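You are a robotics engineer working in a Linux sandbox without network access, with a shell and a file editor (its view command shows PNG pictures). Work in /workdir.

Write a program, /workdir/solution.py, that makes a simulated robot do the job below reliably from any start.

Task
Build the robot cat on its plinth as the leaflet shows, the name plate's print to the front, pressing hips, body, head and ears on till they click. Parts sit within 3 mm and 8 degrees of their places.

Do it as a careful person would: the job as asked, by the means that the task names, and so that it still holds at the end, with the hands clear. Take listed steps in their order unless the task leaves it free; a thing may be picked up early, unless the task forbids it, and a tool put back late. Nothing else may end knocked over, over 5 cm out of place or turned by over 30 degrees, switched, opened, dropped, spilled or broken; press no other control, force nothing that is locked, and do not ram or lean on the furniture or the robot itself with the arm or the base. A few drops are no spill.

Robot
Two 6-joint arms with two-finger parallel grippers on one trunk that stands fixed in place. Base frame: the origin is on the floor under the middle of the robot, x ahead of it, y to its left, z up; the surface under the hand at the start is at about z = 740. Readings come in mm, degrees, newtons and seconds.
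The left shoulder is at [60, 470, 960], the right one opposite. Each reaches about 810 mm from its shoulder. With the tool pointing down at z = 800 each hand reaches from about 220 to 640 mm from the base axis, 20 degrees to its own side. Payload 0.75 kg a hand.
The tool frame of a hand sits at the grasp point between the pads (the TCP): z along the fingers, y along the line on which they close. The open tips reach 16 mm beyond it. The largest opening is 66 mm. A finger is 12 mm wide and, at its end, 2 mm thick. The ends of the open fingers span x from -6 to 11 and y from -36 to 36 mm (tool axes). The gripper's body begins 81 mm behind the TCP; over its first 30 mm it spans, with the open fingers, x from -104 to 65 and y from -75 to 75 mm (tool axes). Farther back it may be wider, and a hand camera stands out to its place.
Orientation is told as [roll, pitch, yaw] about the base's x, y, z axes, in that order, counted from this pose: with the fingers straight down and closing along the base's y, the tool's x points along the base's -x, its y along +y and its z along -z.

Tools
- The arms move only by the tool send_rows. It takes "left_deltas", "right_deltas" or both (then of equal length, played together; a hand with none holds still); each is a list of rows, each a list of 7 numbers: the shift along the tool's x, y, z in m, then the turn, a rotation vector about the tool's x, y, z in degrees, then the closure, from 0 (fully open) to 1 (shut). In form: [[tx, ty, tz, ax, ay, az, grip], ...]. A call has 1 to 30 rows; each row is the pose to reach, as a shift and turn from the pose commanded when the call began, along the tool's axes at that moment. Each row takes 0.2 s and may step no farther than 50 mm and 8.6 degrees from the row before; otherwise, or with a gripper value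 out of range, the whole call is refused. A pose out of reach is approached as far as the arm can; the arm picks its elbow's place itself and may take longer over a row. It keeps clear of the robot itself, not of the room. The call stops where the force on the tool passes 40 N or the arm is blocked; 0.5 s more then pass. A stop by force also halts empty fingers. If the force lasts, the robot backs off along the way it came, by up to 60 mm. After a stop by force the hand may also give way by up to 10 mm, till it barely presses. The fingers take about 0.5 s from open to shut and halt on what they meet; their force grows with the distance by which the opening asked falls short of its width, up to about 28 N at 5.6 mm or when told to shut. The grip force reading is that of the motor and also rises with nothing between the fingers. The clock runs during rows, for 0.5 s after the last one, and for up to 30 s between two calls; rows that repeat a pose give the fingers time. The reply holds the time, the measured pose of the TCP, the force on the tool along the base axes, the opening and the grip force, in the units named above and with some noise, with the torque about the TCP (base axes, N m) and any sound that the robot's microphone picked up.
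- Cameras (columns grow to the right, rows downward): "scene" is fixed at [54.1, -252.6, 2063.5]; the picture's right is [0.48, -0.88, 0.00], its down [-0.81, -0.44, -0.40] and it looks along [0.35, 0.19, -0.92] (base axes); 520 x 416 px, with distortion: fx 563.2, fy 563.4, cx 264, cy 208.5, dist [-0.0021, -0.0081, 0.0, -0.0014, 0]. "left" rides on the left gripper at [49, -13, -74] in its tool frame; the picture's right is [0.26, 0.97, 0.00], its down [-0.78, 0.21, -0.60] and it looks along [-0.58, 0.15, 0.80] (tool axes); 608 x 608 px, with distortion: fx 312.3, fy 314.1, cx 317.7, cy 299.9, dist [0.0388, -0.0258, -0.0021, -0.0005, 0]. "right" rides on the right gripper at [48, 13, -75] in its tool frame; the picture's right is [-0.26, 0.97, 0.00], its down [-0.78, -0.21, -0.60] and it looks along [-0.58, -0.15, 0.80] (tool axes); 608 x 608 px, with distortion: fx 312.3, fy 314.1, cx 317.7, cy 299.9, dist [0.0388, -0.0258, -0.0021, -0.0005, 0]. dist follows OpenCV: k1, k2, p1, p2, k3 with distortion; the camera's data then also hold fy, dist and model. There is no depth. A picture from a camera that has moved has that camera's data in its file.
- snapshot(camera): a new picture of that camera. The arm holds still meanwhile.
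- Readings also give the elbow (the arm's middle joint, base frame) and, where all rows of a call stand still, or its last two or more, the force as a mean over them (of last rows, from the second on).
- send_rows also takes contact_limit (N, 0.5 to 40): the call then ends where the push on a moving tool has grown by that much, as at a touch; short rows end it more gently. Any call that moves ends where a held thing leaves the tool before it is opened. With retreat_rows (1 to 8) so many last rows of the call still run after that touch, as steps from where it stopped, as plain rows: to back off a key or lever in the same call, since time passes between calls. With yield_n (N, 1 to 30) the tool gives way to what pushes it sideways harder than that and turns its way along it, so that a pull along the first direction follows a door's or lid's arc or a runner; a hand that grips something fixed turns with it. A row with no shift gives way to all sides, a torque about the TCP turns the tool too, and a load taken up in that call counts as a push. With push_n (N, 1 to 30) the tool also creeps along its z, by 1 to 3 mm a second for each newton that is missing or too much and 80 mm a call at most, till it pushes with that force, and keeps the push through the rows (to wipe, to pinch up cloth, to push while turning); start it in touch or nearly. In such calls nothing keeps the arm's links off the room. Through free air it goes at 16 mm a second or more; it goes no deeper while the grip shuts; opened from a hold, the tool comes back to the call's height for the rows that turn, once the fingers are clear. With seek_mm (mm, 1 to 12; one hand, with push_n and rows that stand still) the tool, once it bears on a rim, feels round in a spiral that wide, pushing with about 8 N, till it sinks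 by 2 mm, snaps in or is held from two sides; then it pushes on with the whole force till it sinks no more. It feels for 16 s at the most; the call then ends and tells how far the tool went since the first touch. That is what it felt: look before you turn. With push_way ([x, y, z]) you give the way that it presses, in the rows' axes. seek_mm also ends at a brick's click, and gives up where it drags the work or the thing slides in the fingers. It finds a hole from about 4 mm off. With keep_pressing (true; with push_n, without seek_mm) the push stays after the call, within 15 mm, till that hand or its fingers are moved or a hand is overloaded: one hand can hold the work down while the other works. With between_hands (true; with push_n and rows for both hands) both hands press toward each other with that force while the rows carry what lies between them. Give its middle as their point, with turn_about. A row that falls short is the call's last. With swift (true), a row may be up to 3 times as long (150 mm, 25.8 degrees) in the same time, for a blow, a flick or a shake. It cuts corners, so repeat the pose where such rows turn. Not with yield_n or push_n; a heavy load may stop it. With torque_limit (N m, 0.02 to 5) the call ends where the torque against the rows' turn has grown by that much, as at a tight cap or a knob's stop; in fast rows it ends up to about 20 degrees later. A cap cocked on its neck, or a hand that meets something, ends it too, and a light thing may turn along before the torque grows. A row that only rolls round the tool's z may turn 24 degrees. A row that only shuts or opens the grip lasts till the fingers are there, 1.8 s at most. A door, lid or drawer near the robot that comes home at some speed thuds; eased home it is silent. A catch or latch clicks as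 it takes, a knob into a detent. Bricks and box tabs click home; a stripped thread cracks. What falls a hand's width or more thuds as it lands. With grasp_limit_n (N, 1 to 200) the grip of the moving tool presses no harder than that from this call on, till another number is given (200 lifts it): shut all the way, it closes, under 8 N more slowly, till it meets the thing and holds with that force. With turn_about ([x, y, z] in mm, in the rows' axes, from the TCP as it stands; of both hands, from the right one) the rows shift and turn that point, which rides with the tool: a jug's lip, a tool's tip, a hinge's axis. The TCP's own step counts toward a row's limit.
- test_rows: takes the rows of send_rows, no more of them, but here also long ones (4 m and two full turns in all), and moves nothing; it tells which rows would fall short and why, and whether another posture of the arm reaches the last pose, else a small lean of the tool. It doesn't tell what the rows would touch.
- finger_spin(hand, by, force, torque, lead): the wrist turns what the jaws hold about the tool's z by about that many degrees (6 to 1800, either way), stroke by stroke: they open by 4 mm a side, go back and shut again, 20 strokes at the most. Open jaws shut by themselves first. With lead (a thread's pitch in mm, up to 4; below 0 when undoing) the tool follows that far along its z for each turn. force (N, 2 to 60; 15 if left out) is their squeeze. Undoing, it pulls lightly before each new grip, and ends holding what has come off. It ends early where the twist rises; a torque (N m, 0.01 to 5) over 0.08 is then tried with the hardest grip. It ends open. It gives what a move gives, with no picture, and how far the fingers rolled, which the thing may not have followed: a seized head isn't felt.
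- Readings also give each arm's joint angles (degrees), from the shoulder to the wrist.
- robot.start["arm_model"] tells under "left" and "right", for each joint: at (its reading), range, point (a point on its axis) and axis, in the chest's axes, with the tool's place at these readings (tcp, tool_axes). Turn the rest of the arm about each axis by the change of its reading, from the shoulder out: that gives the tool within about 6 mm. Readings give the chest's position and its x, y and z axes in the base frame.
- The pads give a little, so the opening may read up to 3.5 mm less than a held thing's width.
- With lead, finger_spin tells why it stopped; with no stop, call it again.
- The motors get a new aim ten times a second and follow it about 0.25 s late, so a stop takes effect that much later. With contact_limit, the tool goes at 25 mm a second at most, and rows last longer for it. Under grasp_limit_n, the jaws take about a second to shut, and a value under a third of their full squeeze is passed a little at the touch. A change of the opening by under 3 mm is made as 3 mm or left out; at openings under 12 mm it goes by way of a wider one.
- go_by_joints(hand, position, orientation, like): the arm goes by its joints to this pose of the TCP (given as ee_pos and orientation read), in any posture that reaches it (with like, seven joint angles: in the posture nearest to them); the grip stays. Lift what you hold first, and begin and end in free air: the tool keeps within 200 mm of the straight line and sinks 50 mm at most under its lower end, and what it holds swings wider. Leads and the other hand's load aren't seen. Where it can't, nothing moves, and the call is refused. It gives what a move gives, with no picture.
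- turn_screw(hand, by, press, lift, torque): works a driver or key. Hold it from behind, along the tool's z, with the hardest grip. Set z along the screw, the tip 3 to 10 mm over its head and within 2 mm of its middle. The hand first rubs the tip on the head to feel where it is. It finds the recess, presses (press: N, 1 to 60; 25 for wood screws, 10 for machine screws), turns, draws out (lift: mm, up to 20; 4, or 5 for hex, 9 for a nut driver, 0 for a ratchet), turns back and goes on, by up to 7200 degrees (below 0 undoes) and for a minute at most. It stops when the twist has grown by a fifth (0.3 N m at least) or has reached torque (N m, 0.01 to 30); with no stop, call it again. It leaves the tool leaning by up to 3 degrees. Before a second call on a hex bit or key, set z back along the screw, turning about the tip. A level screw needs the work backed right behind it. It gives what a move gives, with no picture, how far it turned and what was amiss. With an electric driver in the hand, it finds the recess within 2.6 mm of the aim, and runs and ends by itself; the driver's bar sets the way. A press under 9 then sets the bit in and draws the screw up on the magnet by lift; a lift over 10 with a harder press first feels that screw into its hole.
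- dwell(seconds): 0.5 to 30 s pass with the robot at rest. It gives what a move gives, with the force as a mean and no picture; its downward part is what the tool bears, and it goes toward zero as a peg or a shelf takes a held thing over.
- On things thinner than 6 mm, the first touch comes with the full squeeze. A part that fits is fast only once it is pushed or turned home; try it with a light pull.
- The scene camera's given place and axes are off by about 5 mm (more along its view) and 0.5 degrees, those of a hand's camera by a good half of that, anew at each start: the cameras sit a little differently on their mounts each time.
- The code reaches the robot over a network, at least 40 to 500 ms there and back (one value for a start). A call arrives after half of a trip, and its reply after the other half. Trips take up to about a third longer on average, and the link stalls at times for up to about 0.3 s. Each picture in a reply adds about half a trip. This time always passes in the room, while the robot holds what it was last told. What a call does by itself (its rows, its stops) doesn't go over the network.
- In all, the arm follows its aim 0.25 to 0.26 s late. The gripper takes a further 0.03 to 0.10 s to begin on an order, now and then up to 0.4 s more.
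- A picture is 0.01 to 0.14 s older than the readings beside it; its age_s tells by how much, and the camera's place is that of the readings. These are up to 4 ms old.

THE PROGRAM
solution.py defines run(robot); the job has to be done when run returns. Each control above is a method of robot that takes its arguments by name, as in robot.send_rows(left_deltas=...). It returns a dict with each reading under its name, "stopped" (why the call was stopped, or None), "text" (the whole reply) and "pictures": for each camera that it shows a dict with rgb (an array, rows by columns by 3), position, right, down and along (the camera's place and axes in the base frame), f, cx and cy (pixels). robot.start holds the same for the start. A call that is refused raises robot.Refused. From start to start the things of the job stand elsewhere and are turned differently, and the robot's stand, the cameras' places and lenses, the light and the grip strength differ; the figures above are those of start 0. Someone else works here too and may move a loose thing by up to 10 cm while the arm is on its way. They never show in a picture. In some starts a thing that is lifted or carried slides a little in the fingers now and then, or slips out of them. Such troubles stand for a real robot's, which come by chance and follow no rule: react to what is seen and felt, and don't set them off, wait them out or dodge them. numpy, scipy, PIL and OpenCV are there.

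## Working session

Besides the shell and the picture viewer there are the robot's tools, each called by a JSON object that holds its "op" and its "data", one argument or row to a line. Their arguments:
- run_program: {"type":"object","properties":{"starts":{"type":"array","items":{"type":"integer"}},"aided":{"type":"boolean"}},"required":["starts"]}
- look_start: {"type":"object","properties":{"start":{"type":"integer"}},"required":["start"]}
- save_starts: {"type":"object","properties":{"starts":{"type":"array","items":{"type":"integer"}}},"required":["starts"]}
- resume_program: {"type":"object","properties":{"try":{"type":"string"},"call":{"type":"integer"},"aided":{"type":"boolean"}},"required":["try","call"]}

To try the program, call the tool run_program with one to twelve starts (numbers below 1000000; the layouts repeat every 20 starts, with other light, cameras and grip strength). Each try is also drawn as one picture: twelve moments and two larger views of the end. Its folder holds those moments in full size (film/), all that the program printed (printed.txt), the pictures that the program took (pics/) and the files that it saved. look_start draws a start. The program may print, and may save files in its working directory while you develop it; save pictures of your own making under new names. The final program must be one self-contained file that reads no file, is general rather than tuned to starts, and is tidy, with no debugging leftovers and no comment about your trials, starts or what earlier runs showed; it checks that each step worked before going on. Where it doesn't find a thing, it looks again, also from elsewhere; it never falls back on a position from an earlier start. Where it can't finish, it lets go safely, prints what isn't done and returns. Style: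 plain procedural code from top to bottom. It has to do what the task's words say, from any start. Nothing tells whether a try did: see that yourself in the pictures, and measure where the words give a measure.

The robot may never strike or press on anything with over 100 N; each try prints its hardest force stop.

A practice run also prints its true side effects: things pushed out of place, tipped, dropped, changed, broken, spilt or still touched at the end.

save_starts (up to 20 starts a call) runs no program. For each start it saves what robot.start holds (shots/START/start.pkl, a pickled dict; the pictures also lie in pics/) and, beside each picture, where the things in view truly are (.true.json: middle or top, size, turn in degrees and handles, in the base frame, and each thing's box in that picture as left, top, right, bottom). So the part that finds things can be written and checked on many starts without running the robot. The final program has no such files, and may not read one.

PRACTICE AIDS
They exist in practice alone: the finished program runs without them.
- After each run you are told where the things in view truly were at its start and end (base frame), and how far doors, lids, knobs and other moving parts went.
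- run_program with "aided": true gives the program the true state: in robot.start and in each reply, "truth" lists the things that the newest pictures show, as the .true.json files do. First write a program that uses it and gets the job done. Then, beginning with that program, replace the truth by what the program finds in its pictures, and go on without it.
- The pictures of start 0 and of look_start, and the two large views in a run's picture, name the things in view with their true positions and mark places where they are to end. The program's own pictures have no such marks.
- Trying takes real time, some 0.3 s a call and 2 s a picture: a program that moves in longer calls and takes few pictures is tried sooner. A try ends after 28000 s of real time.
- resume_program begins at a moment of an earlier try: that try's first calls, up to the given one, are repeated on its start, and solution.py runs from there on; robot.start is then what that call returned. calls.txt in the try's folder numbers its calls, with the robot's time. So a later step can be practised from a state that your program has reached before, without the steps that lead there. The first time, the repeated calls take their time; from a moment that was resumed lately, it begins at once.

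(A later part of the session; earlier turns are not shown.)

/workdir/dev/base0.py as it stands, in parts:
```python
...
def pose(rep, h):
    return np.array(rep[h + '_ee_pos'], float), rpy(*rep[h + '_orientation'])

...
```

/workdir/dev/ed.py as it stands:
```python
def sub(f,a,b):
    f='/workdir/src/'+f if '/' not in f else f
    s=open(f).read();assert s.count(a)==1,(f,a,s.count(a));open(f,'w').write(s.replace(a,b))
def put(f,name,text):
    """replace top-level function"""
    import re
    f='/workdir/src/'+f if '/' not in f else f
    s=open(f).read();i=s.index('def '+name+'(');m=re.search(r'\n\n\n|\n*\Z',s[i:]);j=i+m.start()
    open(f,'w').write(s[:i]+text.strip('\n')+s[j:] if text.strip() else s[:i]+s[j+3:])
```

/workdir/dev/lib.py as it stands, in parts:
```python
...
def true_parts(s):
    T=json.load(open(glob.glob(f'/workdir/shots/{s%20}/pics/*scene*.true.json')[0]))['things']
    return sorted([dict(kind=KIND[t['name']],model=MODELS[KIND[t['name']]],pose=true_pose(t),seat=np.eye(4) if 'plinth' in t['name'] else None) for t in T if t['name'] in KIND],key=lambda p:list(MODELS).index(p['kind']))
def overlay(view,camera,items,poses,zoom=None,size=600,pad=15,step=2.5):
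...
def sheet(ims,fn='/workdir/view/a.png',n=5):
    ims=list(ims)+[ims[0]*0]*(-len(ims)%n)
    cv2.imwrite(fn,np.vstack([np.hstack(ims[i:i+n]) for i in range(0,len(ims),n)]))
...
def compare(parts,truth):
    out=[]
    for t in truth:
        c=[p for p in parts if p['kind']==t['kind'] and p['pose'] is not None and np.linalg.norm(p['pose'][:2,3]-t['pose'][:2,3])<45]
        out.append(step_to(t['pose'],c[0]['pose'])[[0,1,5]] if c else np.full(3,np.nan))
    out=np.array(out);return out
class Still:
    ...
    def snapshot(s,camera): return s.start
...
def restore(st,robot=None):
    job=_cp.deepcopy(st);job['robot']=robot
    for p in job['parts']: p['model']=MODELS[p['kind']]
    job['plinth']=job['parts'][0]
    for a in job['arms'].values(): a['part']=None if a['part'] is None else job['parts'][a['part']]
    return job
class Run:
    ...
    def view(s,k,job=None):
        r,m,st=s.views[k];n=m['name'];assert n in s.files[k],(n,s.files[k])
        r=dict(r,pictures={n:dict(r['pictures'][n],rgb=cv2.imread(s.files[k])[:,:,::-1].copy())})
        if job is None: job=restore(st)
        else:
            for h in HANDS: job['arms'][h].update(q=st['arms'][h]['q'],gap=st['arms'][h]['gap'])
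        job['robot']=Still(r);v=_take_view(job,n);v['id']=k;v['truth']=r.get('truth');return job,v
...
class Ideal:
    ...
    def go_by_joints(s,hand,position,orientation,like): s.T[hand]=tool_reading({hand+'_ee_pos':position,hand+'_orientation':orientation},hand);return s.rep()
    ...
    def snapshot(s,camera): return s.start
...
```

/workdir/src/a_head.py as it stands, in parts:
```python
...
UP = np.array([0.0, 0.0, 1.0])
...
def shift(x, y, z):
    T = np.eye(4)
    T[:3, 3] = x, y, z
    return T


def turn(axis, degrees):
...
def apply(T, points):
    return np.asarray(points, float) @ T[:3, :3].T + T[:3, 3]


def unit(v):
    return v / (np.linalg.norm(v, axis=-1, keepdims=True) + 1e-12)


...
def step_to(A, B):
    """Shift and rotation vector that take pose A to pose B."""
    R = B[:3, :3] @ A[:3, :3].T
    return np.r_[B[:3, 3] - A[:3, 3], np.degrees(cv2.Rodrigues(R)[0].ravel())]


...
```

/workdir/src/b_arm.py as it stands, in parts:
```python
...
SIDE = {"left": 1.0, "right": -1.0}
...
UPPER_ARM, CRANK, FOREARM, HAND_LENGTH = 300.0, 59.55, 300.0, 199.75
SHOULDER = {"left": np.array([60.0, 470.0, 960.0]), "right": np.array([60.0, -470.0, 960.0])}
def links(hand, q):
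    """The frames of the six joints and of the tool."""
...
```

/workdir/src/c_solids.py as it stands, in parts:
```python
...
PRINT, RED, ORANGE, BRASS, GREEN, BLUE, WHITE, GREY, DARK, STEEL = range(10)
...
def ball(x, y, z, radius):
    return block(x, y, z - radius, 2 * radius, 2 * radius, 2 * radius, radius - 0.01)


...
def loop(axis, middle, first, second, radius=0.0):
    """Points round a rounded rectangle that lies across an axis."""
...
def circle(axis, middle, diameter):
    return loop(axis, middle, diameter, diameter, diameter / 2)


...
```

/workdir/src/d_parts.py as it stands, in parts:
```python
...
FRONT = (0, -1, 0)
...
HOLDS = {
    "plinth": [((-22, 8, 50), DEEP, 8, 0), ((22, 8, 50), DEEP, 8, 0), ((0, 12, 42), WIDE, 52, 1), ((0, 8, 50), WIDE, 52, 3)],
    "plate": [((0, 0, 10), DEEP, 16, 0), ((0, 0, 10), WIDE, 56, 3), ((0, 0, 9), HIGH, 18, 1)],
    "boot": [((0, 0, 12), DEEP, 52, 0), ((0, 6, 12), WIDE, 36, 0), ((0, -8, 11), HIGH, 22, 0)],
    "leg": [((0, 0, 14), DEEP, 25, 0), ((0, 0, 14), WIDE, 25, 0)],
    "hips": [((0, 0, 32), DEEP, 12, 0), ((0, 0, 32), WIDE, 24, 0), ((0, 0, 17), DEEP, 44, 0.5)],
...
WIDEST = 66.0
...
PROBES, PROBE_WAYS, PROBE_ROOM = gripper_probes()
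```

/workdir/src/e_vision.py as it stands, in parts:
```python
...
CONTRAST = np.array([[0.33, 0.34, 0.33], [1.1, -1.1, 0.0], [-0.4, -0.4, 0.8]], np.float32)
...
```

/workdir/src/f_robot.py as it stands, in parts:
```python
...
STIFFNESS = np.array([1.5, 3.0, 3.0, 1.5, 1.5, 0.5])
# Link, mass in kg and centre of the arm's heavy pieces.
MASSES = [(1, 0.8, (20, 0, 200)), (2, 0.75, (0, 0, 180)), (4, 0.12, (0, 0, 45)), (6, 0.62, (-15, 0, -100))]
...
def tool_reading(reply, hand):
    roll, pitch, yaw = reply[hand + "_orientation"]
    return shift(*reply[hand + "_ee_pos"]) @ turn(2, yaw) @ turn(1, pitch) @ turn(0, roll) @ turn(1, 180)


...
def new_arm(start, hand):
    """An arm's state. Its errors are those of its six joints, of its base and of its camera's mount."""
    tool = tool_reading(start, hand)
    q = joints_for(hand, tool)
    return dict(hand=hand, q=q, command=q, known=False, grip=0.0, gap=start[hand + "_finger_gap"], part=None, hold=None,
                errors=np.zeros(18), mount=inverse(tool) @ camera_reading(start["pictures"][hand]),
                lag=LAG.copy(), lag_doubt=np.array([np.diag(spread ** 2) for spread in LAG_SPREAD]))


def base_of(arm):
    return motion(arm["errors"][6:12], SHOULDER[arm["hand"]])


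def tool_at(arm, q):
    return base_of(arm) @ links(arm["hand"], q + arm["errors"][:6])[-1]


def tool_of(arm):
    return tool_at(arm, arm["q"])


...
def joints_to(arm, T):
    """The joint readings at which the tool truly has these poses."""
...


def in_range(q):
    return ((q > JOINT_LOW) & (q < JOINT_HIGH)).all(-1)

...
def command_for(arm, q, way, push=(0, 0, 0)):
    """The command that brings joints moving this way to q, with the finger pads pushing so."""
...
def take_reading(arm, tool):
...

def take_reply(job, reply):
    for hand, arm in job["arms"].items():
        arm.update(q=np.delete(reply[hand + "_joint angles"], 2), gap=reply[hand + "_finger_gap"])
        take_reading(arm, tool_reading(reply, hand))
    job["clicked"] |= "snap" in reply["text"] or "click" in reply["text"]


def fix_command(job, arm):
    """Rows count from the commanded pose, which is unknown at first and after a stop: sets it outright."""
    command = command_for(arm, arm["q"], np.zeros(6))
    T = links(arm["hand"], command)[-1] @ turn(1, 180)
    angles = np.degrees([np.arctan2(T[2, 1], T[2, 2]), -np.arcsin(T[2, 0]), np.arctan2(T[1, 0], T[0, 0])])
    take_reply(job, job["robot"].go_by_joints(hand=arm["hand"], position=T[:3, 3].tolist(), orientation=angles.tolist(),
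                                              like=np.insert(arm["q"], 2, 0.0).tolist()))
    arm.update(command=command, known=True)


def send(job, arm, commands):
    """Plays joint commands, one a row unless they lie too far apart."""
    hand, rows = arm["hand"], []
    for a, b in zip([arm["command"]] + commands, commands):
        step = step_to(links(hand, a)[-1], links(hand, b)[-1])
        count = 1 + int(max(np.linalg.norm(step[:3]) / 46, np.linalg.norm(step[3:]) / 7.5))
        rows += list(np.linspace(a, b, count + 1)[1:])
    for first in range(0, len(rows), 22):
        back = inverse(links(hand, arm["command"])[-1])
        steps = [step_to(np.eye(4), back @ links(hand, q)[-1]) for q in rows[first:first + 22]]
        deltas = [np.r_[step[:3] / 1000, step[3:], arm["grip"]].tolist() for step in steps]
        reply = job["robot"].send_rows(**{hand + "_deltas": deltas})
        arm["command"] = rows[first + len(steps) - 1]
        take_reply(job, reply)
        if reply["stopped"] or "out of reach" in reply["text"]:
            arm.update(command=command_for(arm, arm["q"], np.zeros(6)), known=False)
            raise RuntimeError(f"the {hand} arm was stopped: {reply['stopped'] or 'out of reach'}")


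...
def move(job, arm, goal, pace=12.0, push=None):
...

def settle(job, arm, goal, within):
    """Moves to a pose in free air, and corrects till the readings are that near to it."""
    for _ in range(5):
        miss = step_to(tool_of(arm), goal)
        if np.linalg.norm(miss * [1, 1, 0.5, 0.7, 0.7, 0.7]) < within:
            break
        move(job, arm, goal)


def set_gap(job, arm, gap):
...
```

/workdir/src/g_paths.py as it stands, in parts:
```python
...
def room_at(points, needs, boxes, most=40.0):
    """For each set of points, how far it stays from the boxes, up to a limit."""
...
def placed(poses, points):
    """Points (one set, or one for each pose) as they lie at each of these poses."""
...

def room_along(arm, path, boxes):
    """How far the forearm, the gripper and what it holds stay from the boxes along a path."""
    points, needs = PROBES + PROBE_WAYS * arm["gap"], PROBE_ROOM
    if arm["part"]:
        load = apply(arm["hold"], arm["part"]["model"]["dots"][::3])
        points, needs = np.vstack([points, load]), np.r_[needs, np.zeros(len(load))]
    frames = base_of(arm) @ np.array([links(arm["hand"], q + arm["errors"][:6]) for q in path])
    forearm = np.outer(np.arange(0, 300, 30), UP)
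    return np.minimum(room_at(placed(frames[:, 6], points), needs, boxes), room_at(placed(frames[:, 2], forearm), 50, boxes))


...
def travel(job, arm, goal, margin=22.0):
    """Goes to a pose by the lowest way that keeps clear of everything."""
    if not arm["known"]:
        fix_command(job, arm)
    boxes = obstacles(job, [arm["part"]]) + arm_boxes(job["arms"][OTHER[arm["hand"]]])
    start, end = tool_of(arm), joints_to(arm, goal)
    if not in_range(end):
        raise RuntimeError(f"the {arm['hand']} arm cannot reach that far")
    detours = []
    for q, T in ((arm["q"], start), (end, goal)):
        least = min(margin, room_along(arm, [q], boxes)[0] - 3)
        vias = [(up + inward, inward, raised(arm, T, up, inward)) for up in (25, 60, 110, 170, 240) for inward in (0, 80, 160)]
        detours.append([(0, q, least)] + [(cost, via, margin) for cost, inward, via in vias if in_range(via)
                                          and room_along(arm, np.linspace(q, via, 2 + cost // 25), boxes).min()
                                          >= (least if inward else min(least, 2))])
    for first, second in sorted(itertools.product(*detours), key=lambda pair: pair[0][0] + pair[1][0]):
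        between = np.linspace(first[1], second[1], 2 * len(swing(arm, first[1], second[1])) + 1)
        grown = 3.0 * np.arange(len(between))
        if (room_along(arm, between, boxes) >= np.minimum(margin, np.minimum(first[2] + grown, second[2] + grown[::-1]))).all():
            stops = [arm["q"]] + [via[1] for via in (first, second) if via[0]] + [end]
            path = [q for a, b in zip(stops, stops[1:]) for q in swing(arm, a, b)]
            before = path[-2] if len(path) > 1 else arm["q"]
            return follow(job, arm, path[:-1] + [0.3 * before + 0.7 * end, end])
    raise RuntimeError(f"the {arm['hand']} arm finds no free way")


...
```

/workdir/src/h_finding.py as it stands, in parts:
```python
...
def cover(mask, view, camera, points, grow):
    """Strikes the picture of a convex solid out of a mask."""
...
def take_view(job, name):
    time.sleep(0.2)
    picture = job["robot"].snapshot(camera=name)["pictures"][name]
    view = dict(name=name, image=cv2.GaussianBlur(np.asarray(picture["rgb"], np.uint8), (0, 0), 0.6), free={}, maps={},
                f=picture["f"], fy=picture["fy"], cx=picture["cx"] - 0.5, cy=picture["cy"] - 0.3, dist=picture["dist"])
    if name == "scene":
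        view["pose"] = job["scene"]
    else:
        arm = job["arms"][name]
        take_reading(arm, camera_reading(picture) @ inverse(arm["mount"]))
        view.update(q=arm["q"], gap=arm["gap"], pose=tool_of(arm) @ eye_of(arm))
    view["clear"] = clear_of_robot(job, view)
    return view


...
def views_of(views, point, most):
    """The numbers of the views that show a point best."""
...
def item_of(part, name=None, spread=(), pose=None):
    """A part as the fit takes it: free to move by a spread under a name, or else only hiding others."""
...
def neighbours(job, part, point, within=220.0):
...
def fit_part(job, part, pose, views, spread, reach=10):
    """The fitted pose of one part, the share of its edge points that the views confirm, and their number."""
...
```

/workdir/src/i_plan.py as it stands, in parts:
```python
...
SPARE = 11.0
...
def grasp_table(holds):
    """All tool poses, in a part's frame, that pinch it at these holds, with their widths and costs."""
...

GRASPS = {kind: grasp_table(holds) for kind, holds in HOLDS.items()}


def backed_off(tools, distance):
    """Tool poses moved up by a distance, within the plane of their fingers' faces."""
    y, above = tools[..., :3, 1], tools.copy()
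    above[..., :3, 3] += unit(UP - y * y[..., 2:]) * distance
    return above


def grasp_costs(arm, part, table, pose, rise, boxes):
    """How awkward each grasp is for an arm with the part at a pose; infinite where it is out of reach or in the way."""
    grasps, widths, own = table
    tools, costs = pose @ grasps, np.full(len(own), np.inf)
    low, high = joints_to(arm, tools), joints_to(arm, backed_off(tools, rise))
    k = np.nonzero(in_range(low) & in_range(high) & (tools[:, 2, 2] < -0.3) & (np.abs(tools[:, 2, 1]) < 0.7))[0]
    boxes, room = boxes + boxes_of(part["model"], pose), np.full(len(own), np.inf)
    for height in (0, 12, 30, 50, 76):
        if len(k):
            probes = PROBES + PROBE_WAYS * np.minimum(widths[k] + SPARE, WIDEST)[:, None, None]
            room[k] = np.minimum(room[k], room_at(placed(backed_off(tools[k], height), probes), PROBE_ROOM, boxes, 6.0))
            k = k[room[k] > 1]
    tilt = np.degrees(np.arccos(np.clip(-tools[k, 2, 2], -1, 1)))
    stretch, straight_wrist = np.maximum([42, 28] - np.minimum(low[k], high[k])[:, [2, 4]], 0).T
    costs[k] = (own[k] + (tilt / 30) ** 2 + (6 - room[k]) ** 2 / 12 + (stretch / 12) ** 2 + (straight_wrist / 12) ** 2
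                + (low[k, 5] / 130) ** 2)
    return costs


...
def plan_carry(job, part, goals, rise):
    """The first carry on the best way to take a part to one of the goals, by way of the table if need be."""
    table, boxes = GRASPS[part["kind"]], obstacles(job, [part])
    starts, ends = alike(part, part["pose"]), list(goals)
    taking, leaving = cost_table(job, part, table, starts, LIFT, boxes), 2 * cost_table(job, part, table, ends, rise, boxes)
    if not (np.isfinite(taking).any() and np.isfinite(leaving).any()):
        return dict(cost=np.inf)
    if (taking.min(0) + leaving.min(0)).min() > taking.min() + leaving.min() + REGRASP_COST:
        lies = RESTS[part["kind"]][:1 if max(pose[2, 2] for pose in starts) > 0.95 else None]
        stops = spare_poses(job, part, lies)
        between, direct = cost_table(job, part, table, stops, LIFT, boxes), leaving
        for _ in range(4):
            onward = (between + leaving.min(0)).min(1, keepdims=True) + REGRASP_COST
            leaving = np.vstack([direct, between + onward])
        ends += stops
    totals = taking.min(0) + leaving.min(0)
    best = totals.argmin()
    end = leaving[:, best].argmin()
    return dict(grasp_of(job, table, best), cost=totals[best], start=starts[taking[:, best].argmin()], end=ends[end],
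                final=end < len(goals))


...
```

```bash
cd /workdir && cp -r src src_bak1 && cat > /tmp/e1.py <<'EOF'
exec(open('/workdir/dev/ed.py').read())
# ---- f_robot
sub('f_robot.py','''command=q, known=False, grip=0.0, gap=start[hand + "_finger_gap"], part=None, hold=None,
''','''command=q, grip=0.0, gap=start[hand + "_finger_gap"], part=None, hold=None, aloft=False,
''')
put('f_robot.py','take_reply','''
def listen(job, reply):
    job["clicked"] |= "snap" in reply["text"].replace("snapshot", "") or "click" in reply["text"]


def take_reply(job, reply):
    for hand, arm in job["arms"].items():
        arm.update(q=np.delete(reply[hand + "_joint angles"], 2), gap=reply[hand + "_finger_gap"])
        take_reading(arm, tool_reading(reply, hand))
    listen(job, reply)
''')
put('f_robot.py','fix_command','''
def fix_command(job, arm):
    """Rows count from the commanded pose, which is unsure at first and after a stop: sets it outright."""
    command = command_for(arm, arm["q"], np.zeros(6))
    T = links(arm["hand"], command)[-1] @ turn(1, 180)
    angles = np.degrees([np.arctan2(T[2, 1], T[2, 2]), -np.arcsin(T[2, 0]), np.arctan2(T[1, 0], T[0, 0])])
    reply = job["robot"].go_by_joints(hand=arm["hand"], position=T[:3, 3].tolist(), orientation=angles.tolist(),
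                                      like=np.insert(arm["q"], 2, 0.0).tolist())
    take_reply(job, reply)
    arm["command"] = arm["q"] if reply["stopped"] else command
''')
sub('f_robot.py','''            arm.update(command=command_for(arm, arm["q"], np.zeros(6)), known=False)
            raise RuntimeError(f"the {hand} arm was stopped: {reply['stopped'] or 'out of reach'}")
''','''            arm["command"] = arm["q"]
            fix_command(job, arm)
            raise RuntimeError(f"the {hand} arm was stopped: {reply['stopped'] or 'out of reach'}")
        if arm["aloft"] and arm["gap"] < EMPTY:
            part, arm["part"], arm["aloft"] = arm["part"], None, False
            part["pose"] = None
            raise RuntimeError(f"the {part['kind']} has slipped out of the fingers")
''')
sub('f_robot.py','''# Link, mass in kg''','''EMPTY = 3.0
# Link, mass in kg''')
put('f_robot.py','settle','''
def settle(job, arm, goal, within):
    """Moves to a pose, corrects till the readings are that near to it, and returns how far off they end."""
    for tries_left in range(5, -1, -1):
        miss = np.linalg.norm(step_to(tool_of(arm), goal) * [1, 1, 0.5, 0.7, 0.7, 0.7])
        if miss < within or not tries_left:
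            return miss
        move(job, arm, goal)
''')
put('f_robot.py','set_gap','''
def bear_down(job, arm, force):
    """Lets the motors push the tool straight down from where it is. Some of the force goes into their friction."""
    send(job, arm, list(np.linspace(arm["command"], command_for(arm, arm["q"], np.zeros(6), -force * UP), 4)[[1, 2, 3, 3]]))


def set_gap(job, arm, gap):
    arm["grip"] = float(np.clip(1 - gap / WIDEST, 0, 1))
    send(job, arm, [arm["command"]] * 3)
''')
# ---- g_paths
put('g_paths.py','room_along','''
def room_of(arm, tools, gaps, boxes, most=40.0):
    """How far the gripper and the forearm stay from the boxes at each tool pose."""
    pitch, roll = np.radians(np.nan_to_num(joints_to(arm, tools))[:, 4:].T * [[1], [-SIDE[arm["hand"]]]])
    back = np.c_[np.sin(pitch) * np.cos(roll), -np.sin(pitch) * np.sin(roll), -np.cos(pitch)]
    forearm = back[:, None] * np.arange(30.0, FOREARM, 30)[:, None] - HAND_LENGTH * UP
    probes = PROBES + PROBE_WAYS * np.reshape(gaps, (-1, 1, 1))
    return np.minimum(room_at(placed(tools, probes), PROBE_ROOM, boxes, most), room_at(placed(tools, forearm), 50, boxes, most))


def room_along(arm, path, boxes):
    """How far the arm and what it holds stay from the boxes along a joint path."""
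    tools = np.array([tool_at(arm, q) for q in path])
    room = room_of(arm, tools, arm["gap"], boxes)
    if arm["part"]:
        return np.minimum(room, room_at(placed(tools @ arm["hold"], arm["part"]["model"]["dots"][::3]), 0, boxes))
    return room
''')
put('g_paths.py','raised','''
def raised(arm, T, up, inward=0.0, reach=590.0):
    """The joints for a pose lifted so far, and drawn toward the shoulder at least as far as the reach demands."""
    wrist = apply(T, [0, 0, -HAND_LENGTH]) + UP * up - apply(base_of(arm), SHOULDER[arm["hand"]])
    out = np.hypot(*wrist[:2])
    inward = max(inward, out - np.sqrt(max(reach ** 2 - wrist[2] ** 2, 0)))
    return joints_to(arm, shift(*(-wrist[:2] / out * inward), up) @ T)


def backed_off(tools, distance):
    """Tool poses moved up by a distance, within the plane of their fingers' faces."""
    y, above = tools[..., :3, 1], tools.copy()
    above[..., :3, 3] += unit(UP - y * y[..., 2:]) * distance
    return above


def way_out(arm, T, boxes, least):
    """The joint path that backs the tool off from a pose till the fingers are free to open and shut."""
    path = []
    for distance in range(12, 300, 12):
        path.append(raised(arm, backed_off(T, distance), 0, 0, 601.0))
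        room = min(room_along(dict(arm, gap=gap), path[-1:], boxes)[0] for gap in np.linspace(0, WIDEST, 4))
        if distance >= least and (room > 12 or not in_range(path[-1])):
            break
    return path
''')
put('i_plan.py','backed_off','')
sub('g_paths.py','''    if not arm["known"]:
        fix_command(job, arm)
''','')
sub('i_plan.py','''            probes = PROBES + PROBE_WAYS * np.minimum(widths[k] + SPARE, WIDEST)[:, None, None]
            room[k] = np.minimum(room[k], room_at(placed(backed_off(tools[k], height), probes), PROBE_ROOM, boxes, 6.0))
''','''            gaps = np.minimum(widths[k] + SPARE, WIDEST)
            room[k] = np.minimum(room[k], room_of(arm, backed_off(tools[k], height), gaps, boxes, 6.0))
''')
sub('i_plan.py','''    totals = taking.min(0) + leaving.min(0)
    best = totals.argmin()
''','''    totals = taking.min(0) + leaving.min(0) + np.repeat(part["tries"], GRASPS_A_HOLD)
    best = totals.argmin()
    part["tries"][best // GRASPS_A_HOLD] += 1
''')
sub('i_plan.py','''GRASPS = {kind: grasp_table(holds) for kind, holds in HOLDS.items()}
''','''GRASPS = {kind: grasp_table(holds) for kind, holds in HOLDS.items()}
GRASPS_A_HOLD = 72
''')
sub('h_finding.py','''    picture = job["robot"].snapshot(camera=name)["pictures"][name]
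''','''    reply = job["robot"].snapshot(camera=name)
    listen(job, reply)
    picture = reply["pictures"][name]
''')
EOF
python /tmp/e1.py && python - <<'EOF'
exec(open('/workdir/dev/lib.py').read())
R=Run('010_start21')
print([e[2]['text'] for e in R.log if e[0]=='snapshot'][3])
m,st=R.marks[0];job=restore(st);T=true_parts(21);e=compare(job['parts'],T)
for t,x in zip(T,e): print(t['kind'],x,t['pose'][:2,3])
EOF
```

```text
taken
plinth [9.98 4.17 0.56] [ 615. -105.]
head [10.81  4.07  0.35] [ 684. -285.]
hips [ 8.8   4.8  -0.18] [679.04  87.95]
boot [9.26 3.11 0.12] [465. -51.]
boot [10.58  3.33  0.25] [ 498. -251.]
collar [  11.31    3.27 -179.61] [ 690.88 -395.03]
plate [7.69 3.38 0.91] [418. 238.]
arm [9.1  3.62 0.19] [465.  43.]
arm [10.34  3.03  0.72] [ 584. -312.]
tail [11.23  2.77  0.54] [ 419.5 -353. ]
ear [ 8.86  2.45 -0.22] [340.  50.]
ear [10.42  2.73 -0.22] [ 440. -218.]
body [ 8.55  3.38 -0.18] [565. 234.]
leg [   8.72    3.8  -177.63] [564.  46.]
leg [  11.      2.94 -114.14] [ 608. -236.]
```

```bash
cd /workdir && python - <<'EOF'
exec(open('/workdir/dev/ed.py').read())
sub('f_robot.py','.replace("snapshot", "")','')
exec(open('/workdir/dev/lib.py').read())
time.sleep=lambda s:None
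R=Run('010_start21')
m,st=R.marks[0];job=restore(st);N=sum(v[1]['t']<=m['t'] for v in R.views)
V=[R.view(k,job)[1] for k in range(N)]
p=[p for p in job['parts'] if p['kind']=='collar'][0]
near=[V[k] for k in views_of(V,apply(p['pose'],p['model']['middle']),5)]
ims=[]
for a in (0,180):
    T,s,c=fit_part(job,p,p['pose']@turn(2,a),near,(2,2,0,0,0,4),7);print(s,c,(s-.45)*c)
    ims+=[overlay(v,v['pose'],[item_of(p,1,[1]*6)],[T],[0],300,12) for v in near]
sheet(ims,n=len(near))
EOF
```

```text
0.8637992831541219 279.0 115.45000000000002
0.8477508650519031 289.0 114.95
```

View /workdir/view/a.png

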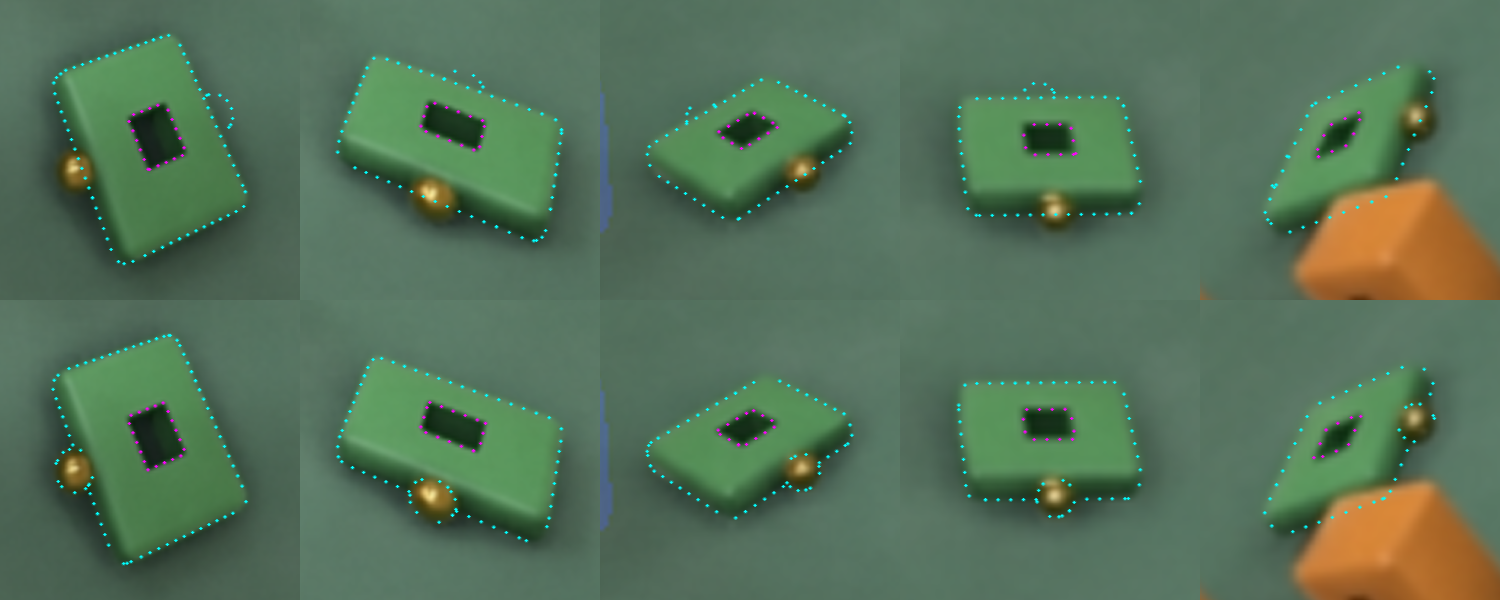

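```bash
cd /workdir && cat > /tmp/t4.py <<'EOF'
exec(open('/workdir/dev/lib.py').read())
time.sleep=lambda s:None
TRIM={
 "collar":[(unit(np.array([0,-1.,1])),ball(0,-24,5,4.2))],
 "plate":[(FRONT,loop(1,[0,-8,8.4],29,9.5))],
 "ear":[(FRONT,np.array([[x, -9, z] for x, z in ((-9, 3.2), (9, 3.2), (9, 10), (0, 27.6), (-9, 10))]))],
 "arm":[((1,0,0),circle(0,[11.9,0,43.7],16)),((-1, 0, 0), loop(0, [-11, 0, 23.9], 5.6, 47.8))],
 "head":[(FRONT, loop(1, [0, -26, 25.7], 60.2, 38.2, 11.4))],
 "body":[(FRONT, loop(1, [0, -24, 29.7], 46, 40, 5))],
 "boot":[(UP, loop(2, [0, 10, 22], 8.6, 8.6)),(FRONT,loop(1,[0,-26.5,10],25,7))],
}
def unhidden(view,others):
    clear=view['clear'].copy()
    for part in others:
        for solid in part['model']['solids']:
            if solid['colour']!=DARK: cover(clear,view,view['pose'],apply(part['pose'],solid['points']),1)
    return clear
def details(part,pose,views,clears):
    total=0
    for (view,clear),(normal,points) in itertools.product(zip(views,clears),TRIM[part['kind']]):
        points=apply(pose,points)
        if unit(view['pose'][:3,3]-points.mean(0))@pose[:3,:3]@normal>0.3:
            zones=np.ones((3,*clear.shape),bool)
            for zone,grow in zip(zones,(0,1,3)): cover(zone,view,view['pose'],points,grow)
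            inner,ring=[np.log(view['image'][zone]+12.0)@CONTRAST.T for zone in (~zones[0]&clear,zones[1]&~zones[2])]
            if len(inner) and len(ring):
                odd=np.linalg.norm(inner[::1+len(inner)//200,None]-ring,axis=2).min(1)
                total+=np.sqrt(len(inner))*(np.clip(np.quantile(odd,0.8)/0.04,0,3)-1)
                L.append(np.quantile(odd,0.8))
    return total
S={}
for n in sorted(glob.glob('runs/010*')+glob.glob('runs/009*')+glob.glob('runs/008*13')):
    R=Run(n[5:]);m,st=R.marks[0];job=restore(st);job['clicked']=False;N=sum(v[1]['t']<=m['t'] for v in R.views)
    V=[R.view(k,job)[1] for k in range(N)];T=true_parts(R.start);out=[]
    for p in job['parts']:
        if p['kind'] not in TRIM: continue
        t=min([t for t in T if t['kind']==p['kind']],key=lambda t:np.linalg.norm(t['pose'][:2,3]-p['pose'][:2,3]))
        if t['pose'][:2,0]@p['pose'][:2,0]<0: p['pose']=p['pose']@turn(2,180)
        near=[V[k] for k in views_of(V,apply(p['pose'],p['model']['middle']),5)]
        C=[unhidden(v,neighbours(job,p,p['pose'][:3,3])) for v in near]
        f=[]
        for a in(0,180):
            L=S.setdefault((p['kind'],a),[]);f.append(details(p,p['pose']@turn(2,a),near,C))
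        out.append('%s %3.0f/%3.0f'%(p['kind'][:4],*f))
    print(n[5:],' '.join(out))
for k,v in S.items(): print(k,len(v),np.round(np.quantile(v,[0,.1,.5,.9,1])*100,1) if v else '')
EOF
python /tmp/t4.py
```

```text
008_start13 head 230/  0 boot 137/-41 boot 194/-38 coll 100/ -5 plat   0/  0 arm  91/ 19 arm  80/ 18 ear  94/  0 ear 114/  0 body 280/  0
009_start16 head 360/  0 boot  87/-12 boot 132/-41 coll  99/-10 plat   0/ -2 arm 109/ 20 arm  24/ 20 ear 142/  0 ear  95/  0 body 292/  0
009_start4 head 385/  0 boot 183/-41 boot 162/-20 coll 102/ -2 plat  15/  0 arm  88/ 10 arm  66/ 21 ear  17/  0 ear  85/  0 body 302/  0
009_start9 head 351/  0 boot 134/-52 boot 186/-41 coll 108/ -5 plat   0/ -5 arm 124/  5 arm  87/ 24 ear  28/  0 ear   0/  0 body 167/ -1
010_start12 head 378/  0 boot 125/-34 boot 181/-20 coll  73/  0 plat  75/  5 arm 100/ 36 arm  84/ 10 ear  21/  0 ear   0/  0 body 229/  0
010_start21 head 256/  0 boot 207/-46 boot 147/-31 coll  89/  0 plat   0/ -2 arm  58/  2 arm 121/ 47 ear   0/  6 ear  74/  0 body 308/  0
010_start22 head 182/  0 boot  79/-10 boot 175/-42 coll  80/ -3 plat   0/-10 arm  61/ 12 arm  26/ 16 ear   0/  0 ear  76/  0 body 294/  0
010_start38 head 282/  0 boot 230/-35 boot 143/-44 coll 107/ -4 plat   0/ -6 arm  50/ 11 arm  35/  1 ear  41/  0 ear 123/  0 body 211/  0
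010_start4 head 384/  0 boot 163/-26 boot 180/-43 coll 102/ -7 plat  15/  0 arm 111/ 27 arm  66/ 15 ear  86/  0 ear  16/  0 body 301/  0
010_start7 head 367/  0 boot 125/-44 boot 227/-42 coll  90/ -3 plat   0/  0 arm  82/ 19 arm  35/ -1 ear   0/  0 ear  87/  0 body 205/  0
('head', 0) 45 [ 8.8 35.1 48.2 82.1 91.6]
('head', 180) 0 
('boot', 0) 134 [ 13.9  35.2 124.4 160.3 178.9]
('boot', 180) 105 [ 0.6  0.7  1.2  2.3 20.6]
('collar', 0) 46 [24.5 54.4 67.7 75.6 79.4]
('collar', 180) 10 [1.2 1.7 2.5 3.5 5.3]
('plate', 0) 4 [18.  20.4 32.6 43.8 45.8]
('plate', 180) 9 [2.1 2.4 3.1 4.4 6.8]
('arm', 0) 52 [ 24.7  29.7  69.7  92.3 100.2]
('arm', 180) 51 [ 3.2  3.6  5.4 10.6 13.5]
('ear', 0) 35 [19.  39.6 55.7 72.5 76.8]
('ear', 180) 1 [6. 6. 6. 6. 6.]
('body', 0) 38 [12.6 20.2 37.6 48.7 52.2]
('body', 180) 1 [3.8 3.8 3.8 3.8 3.8]
```

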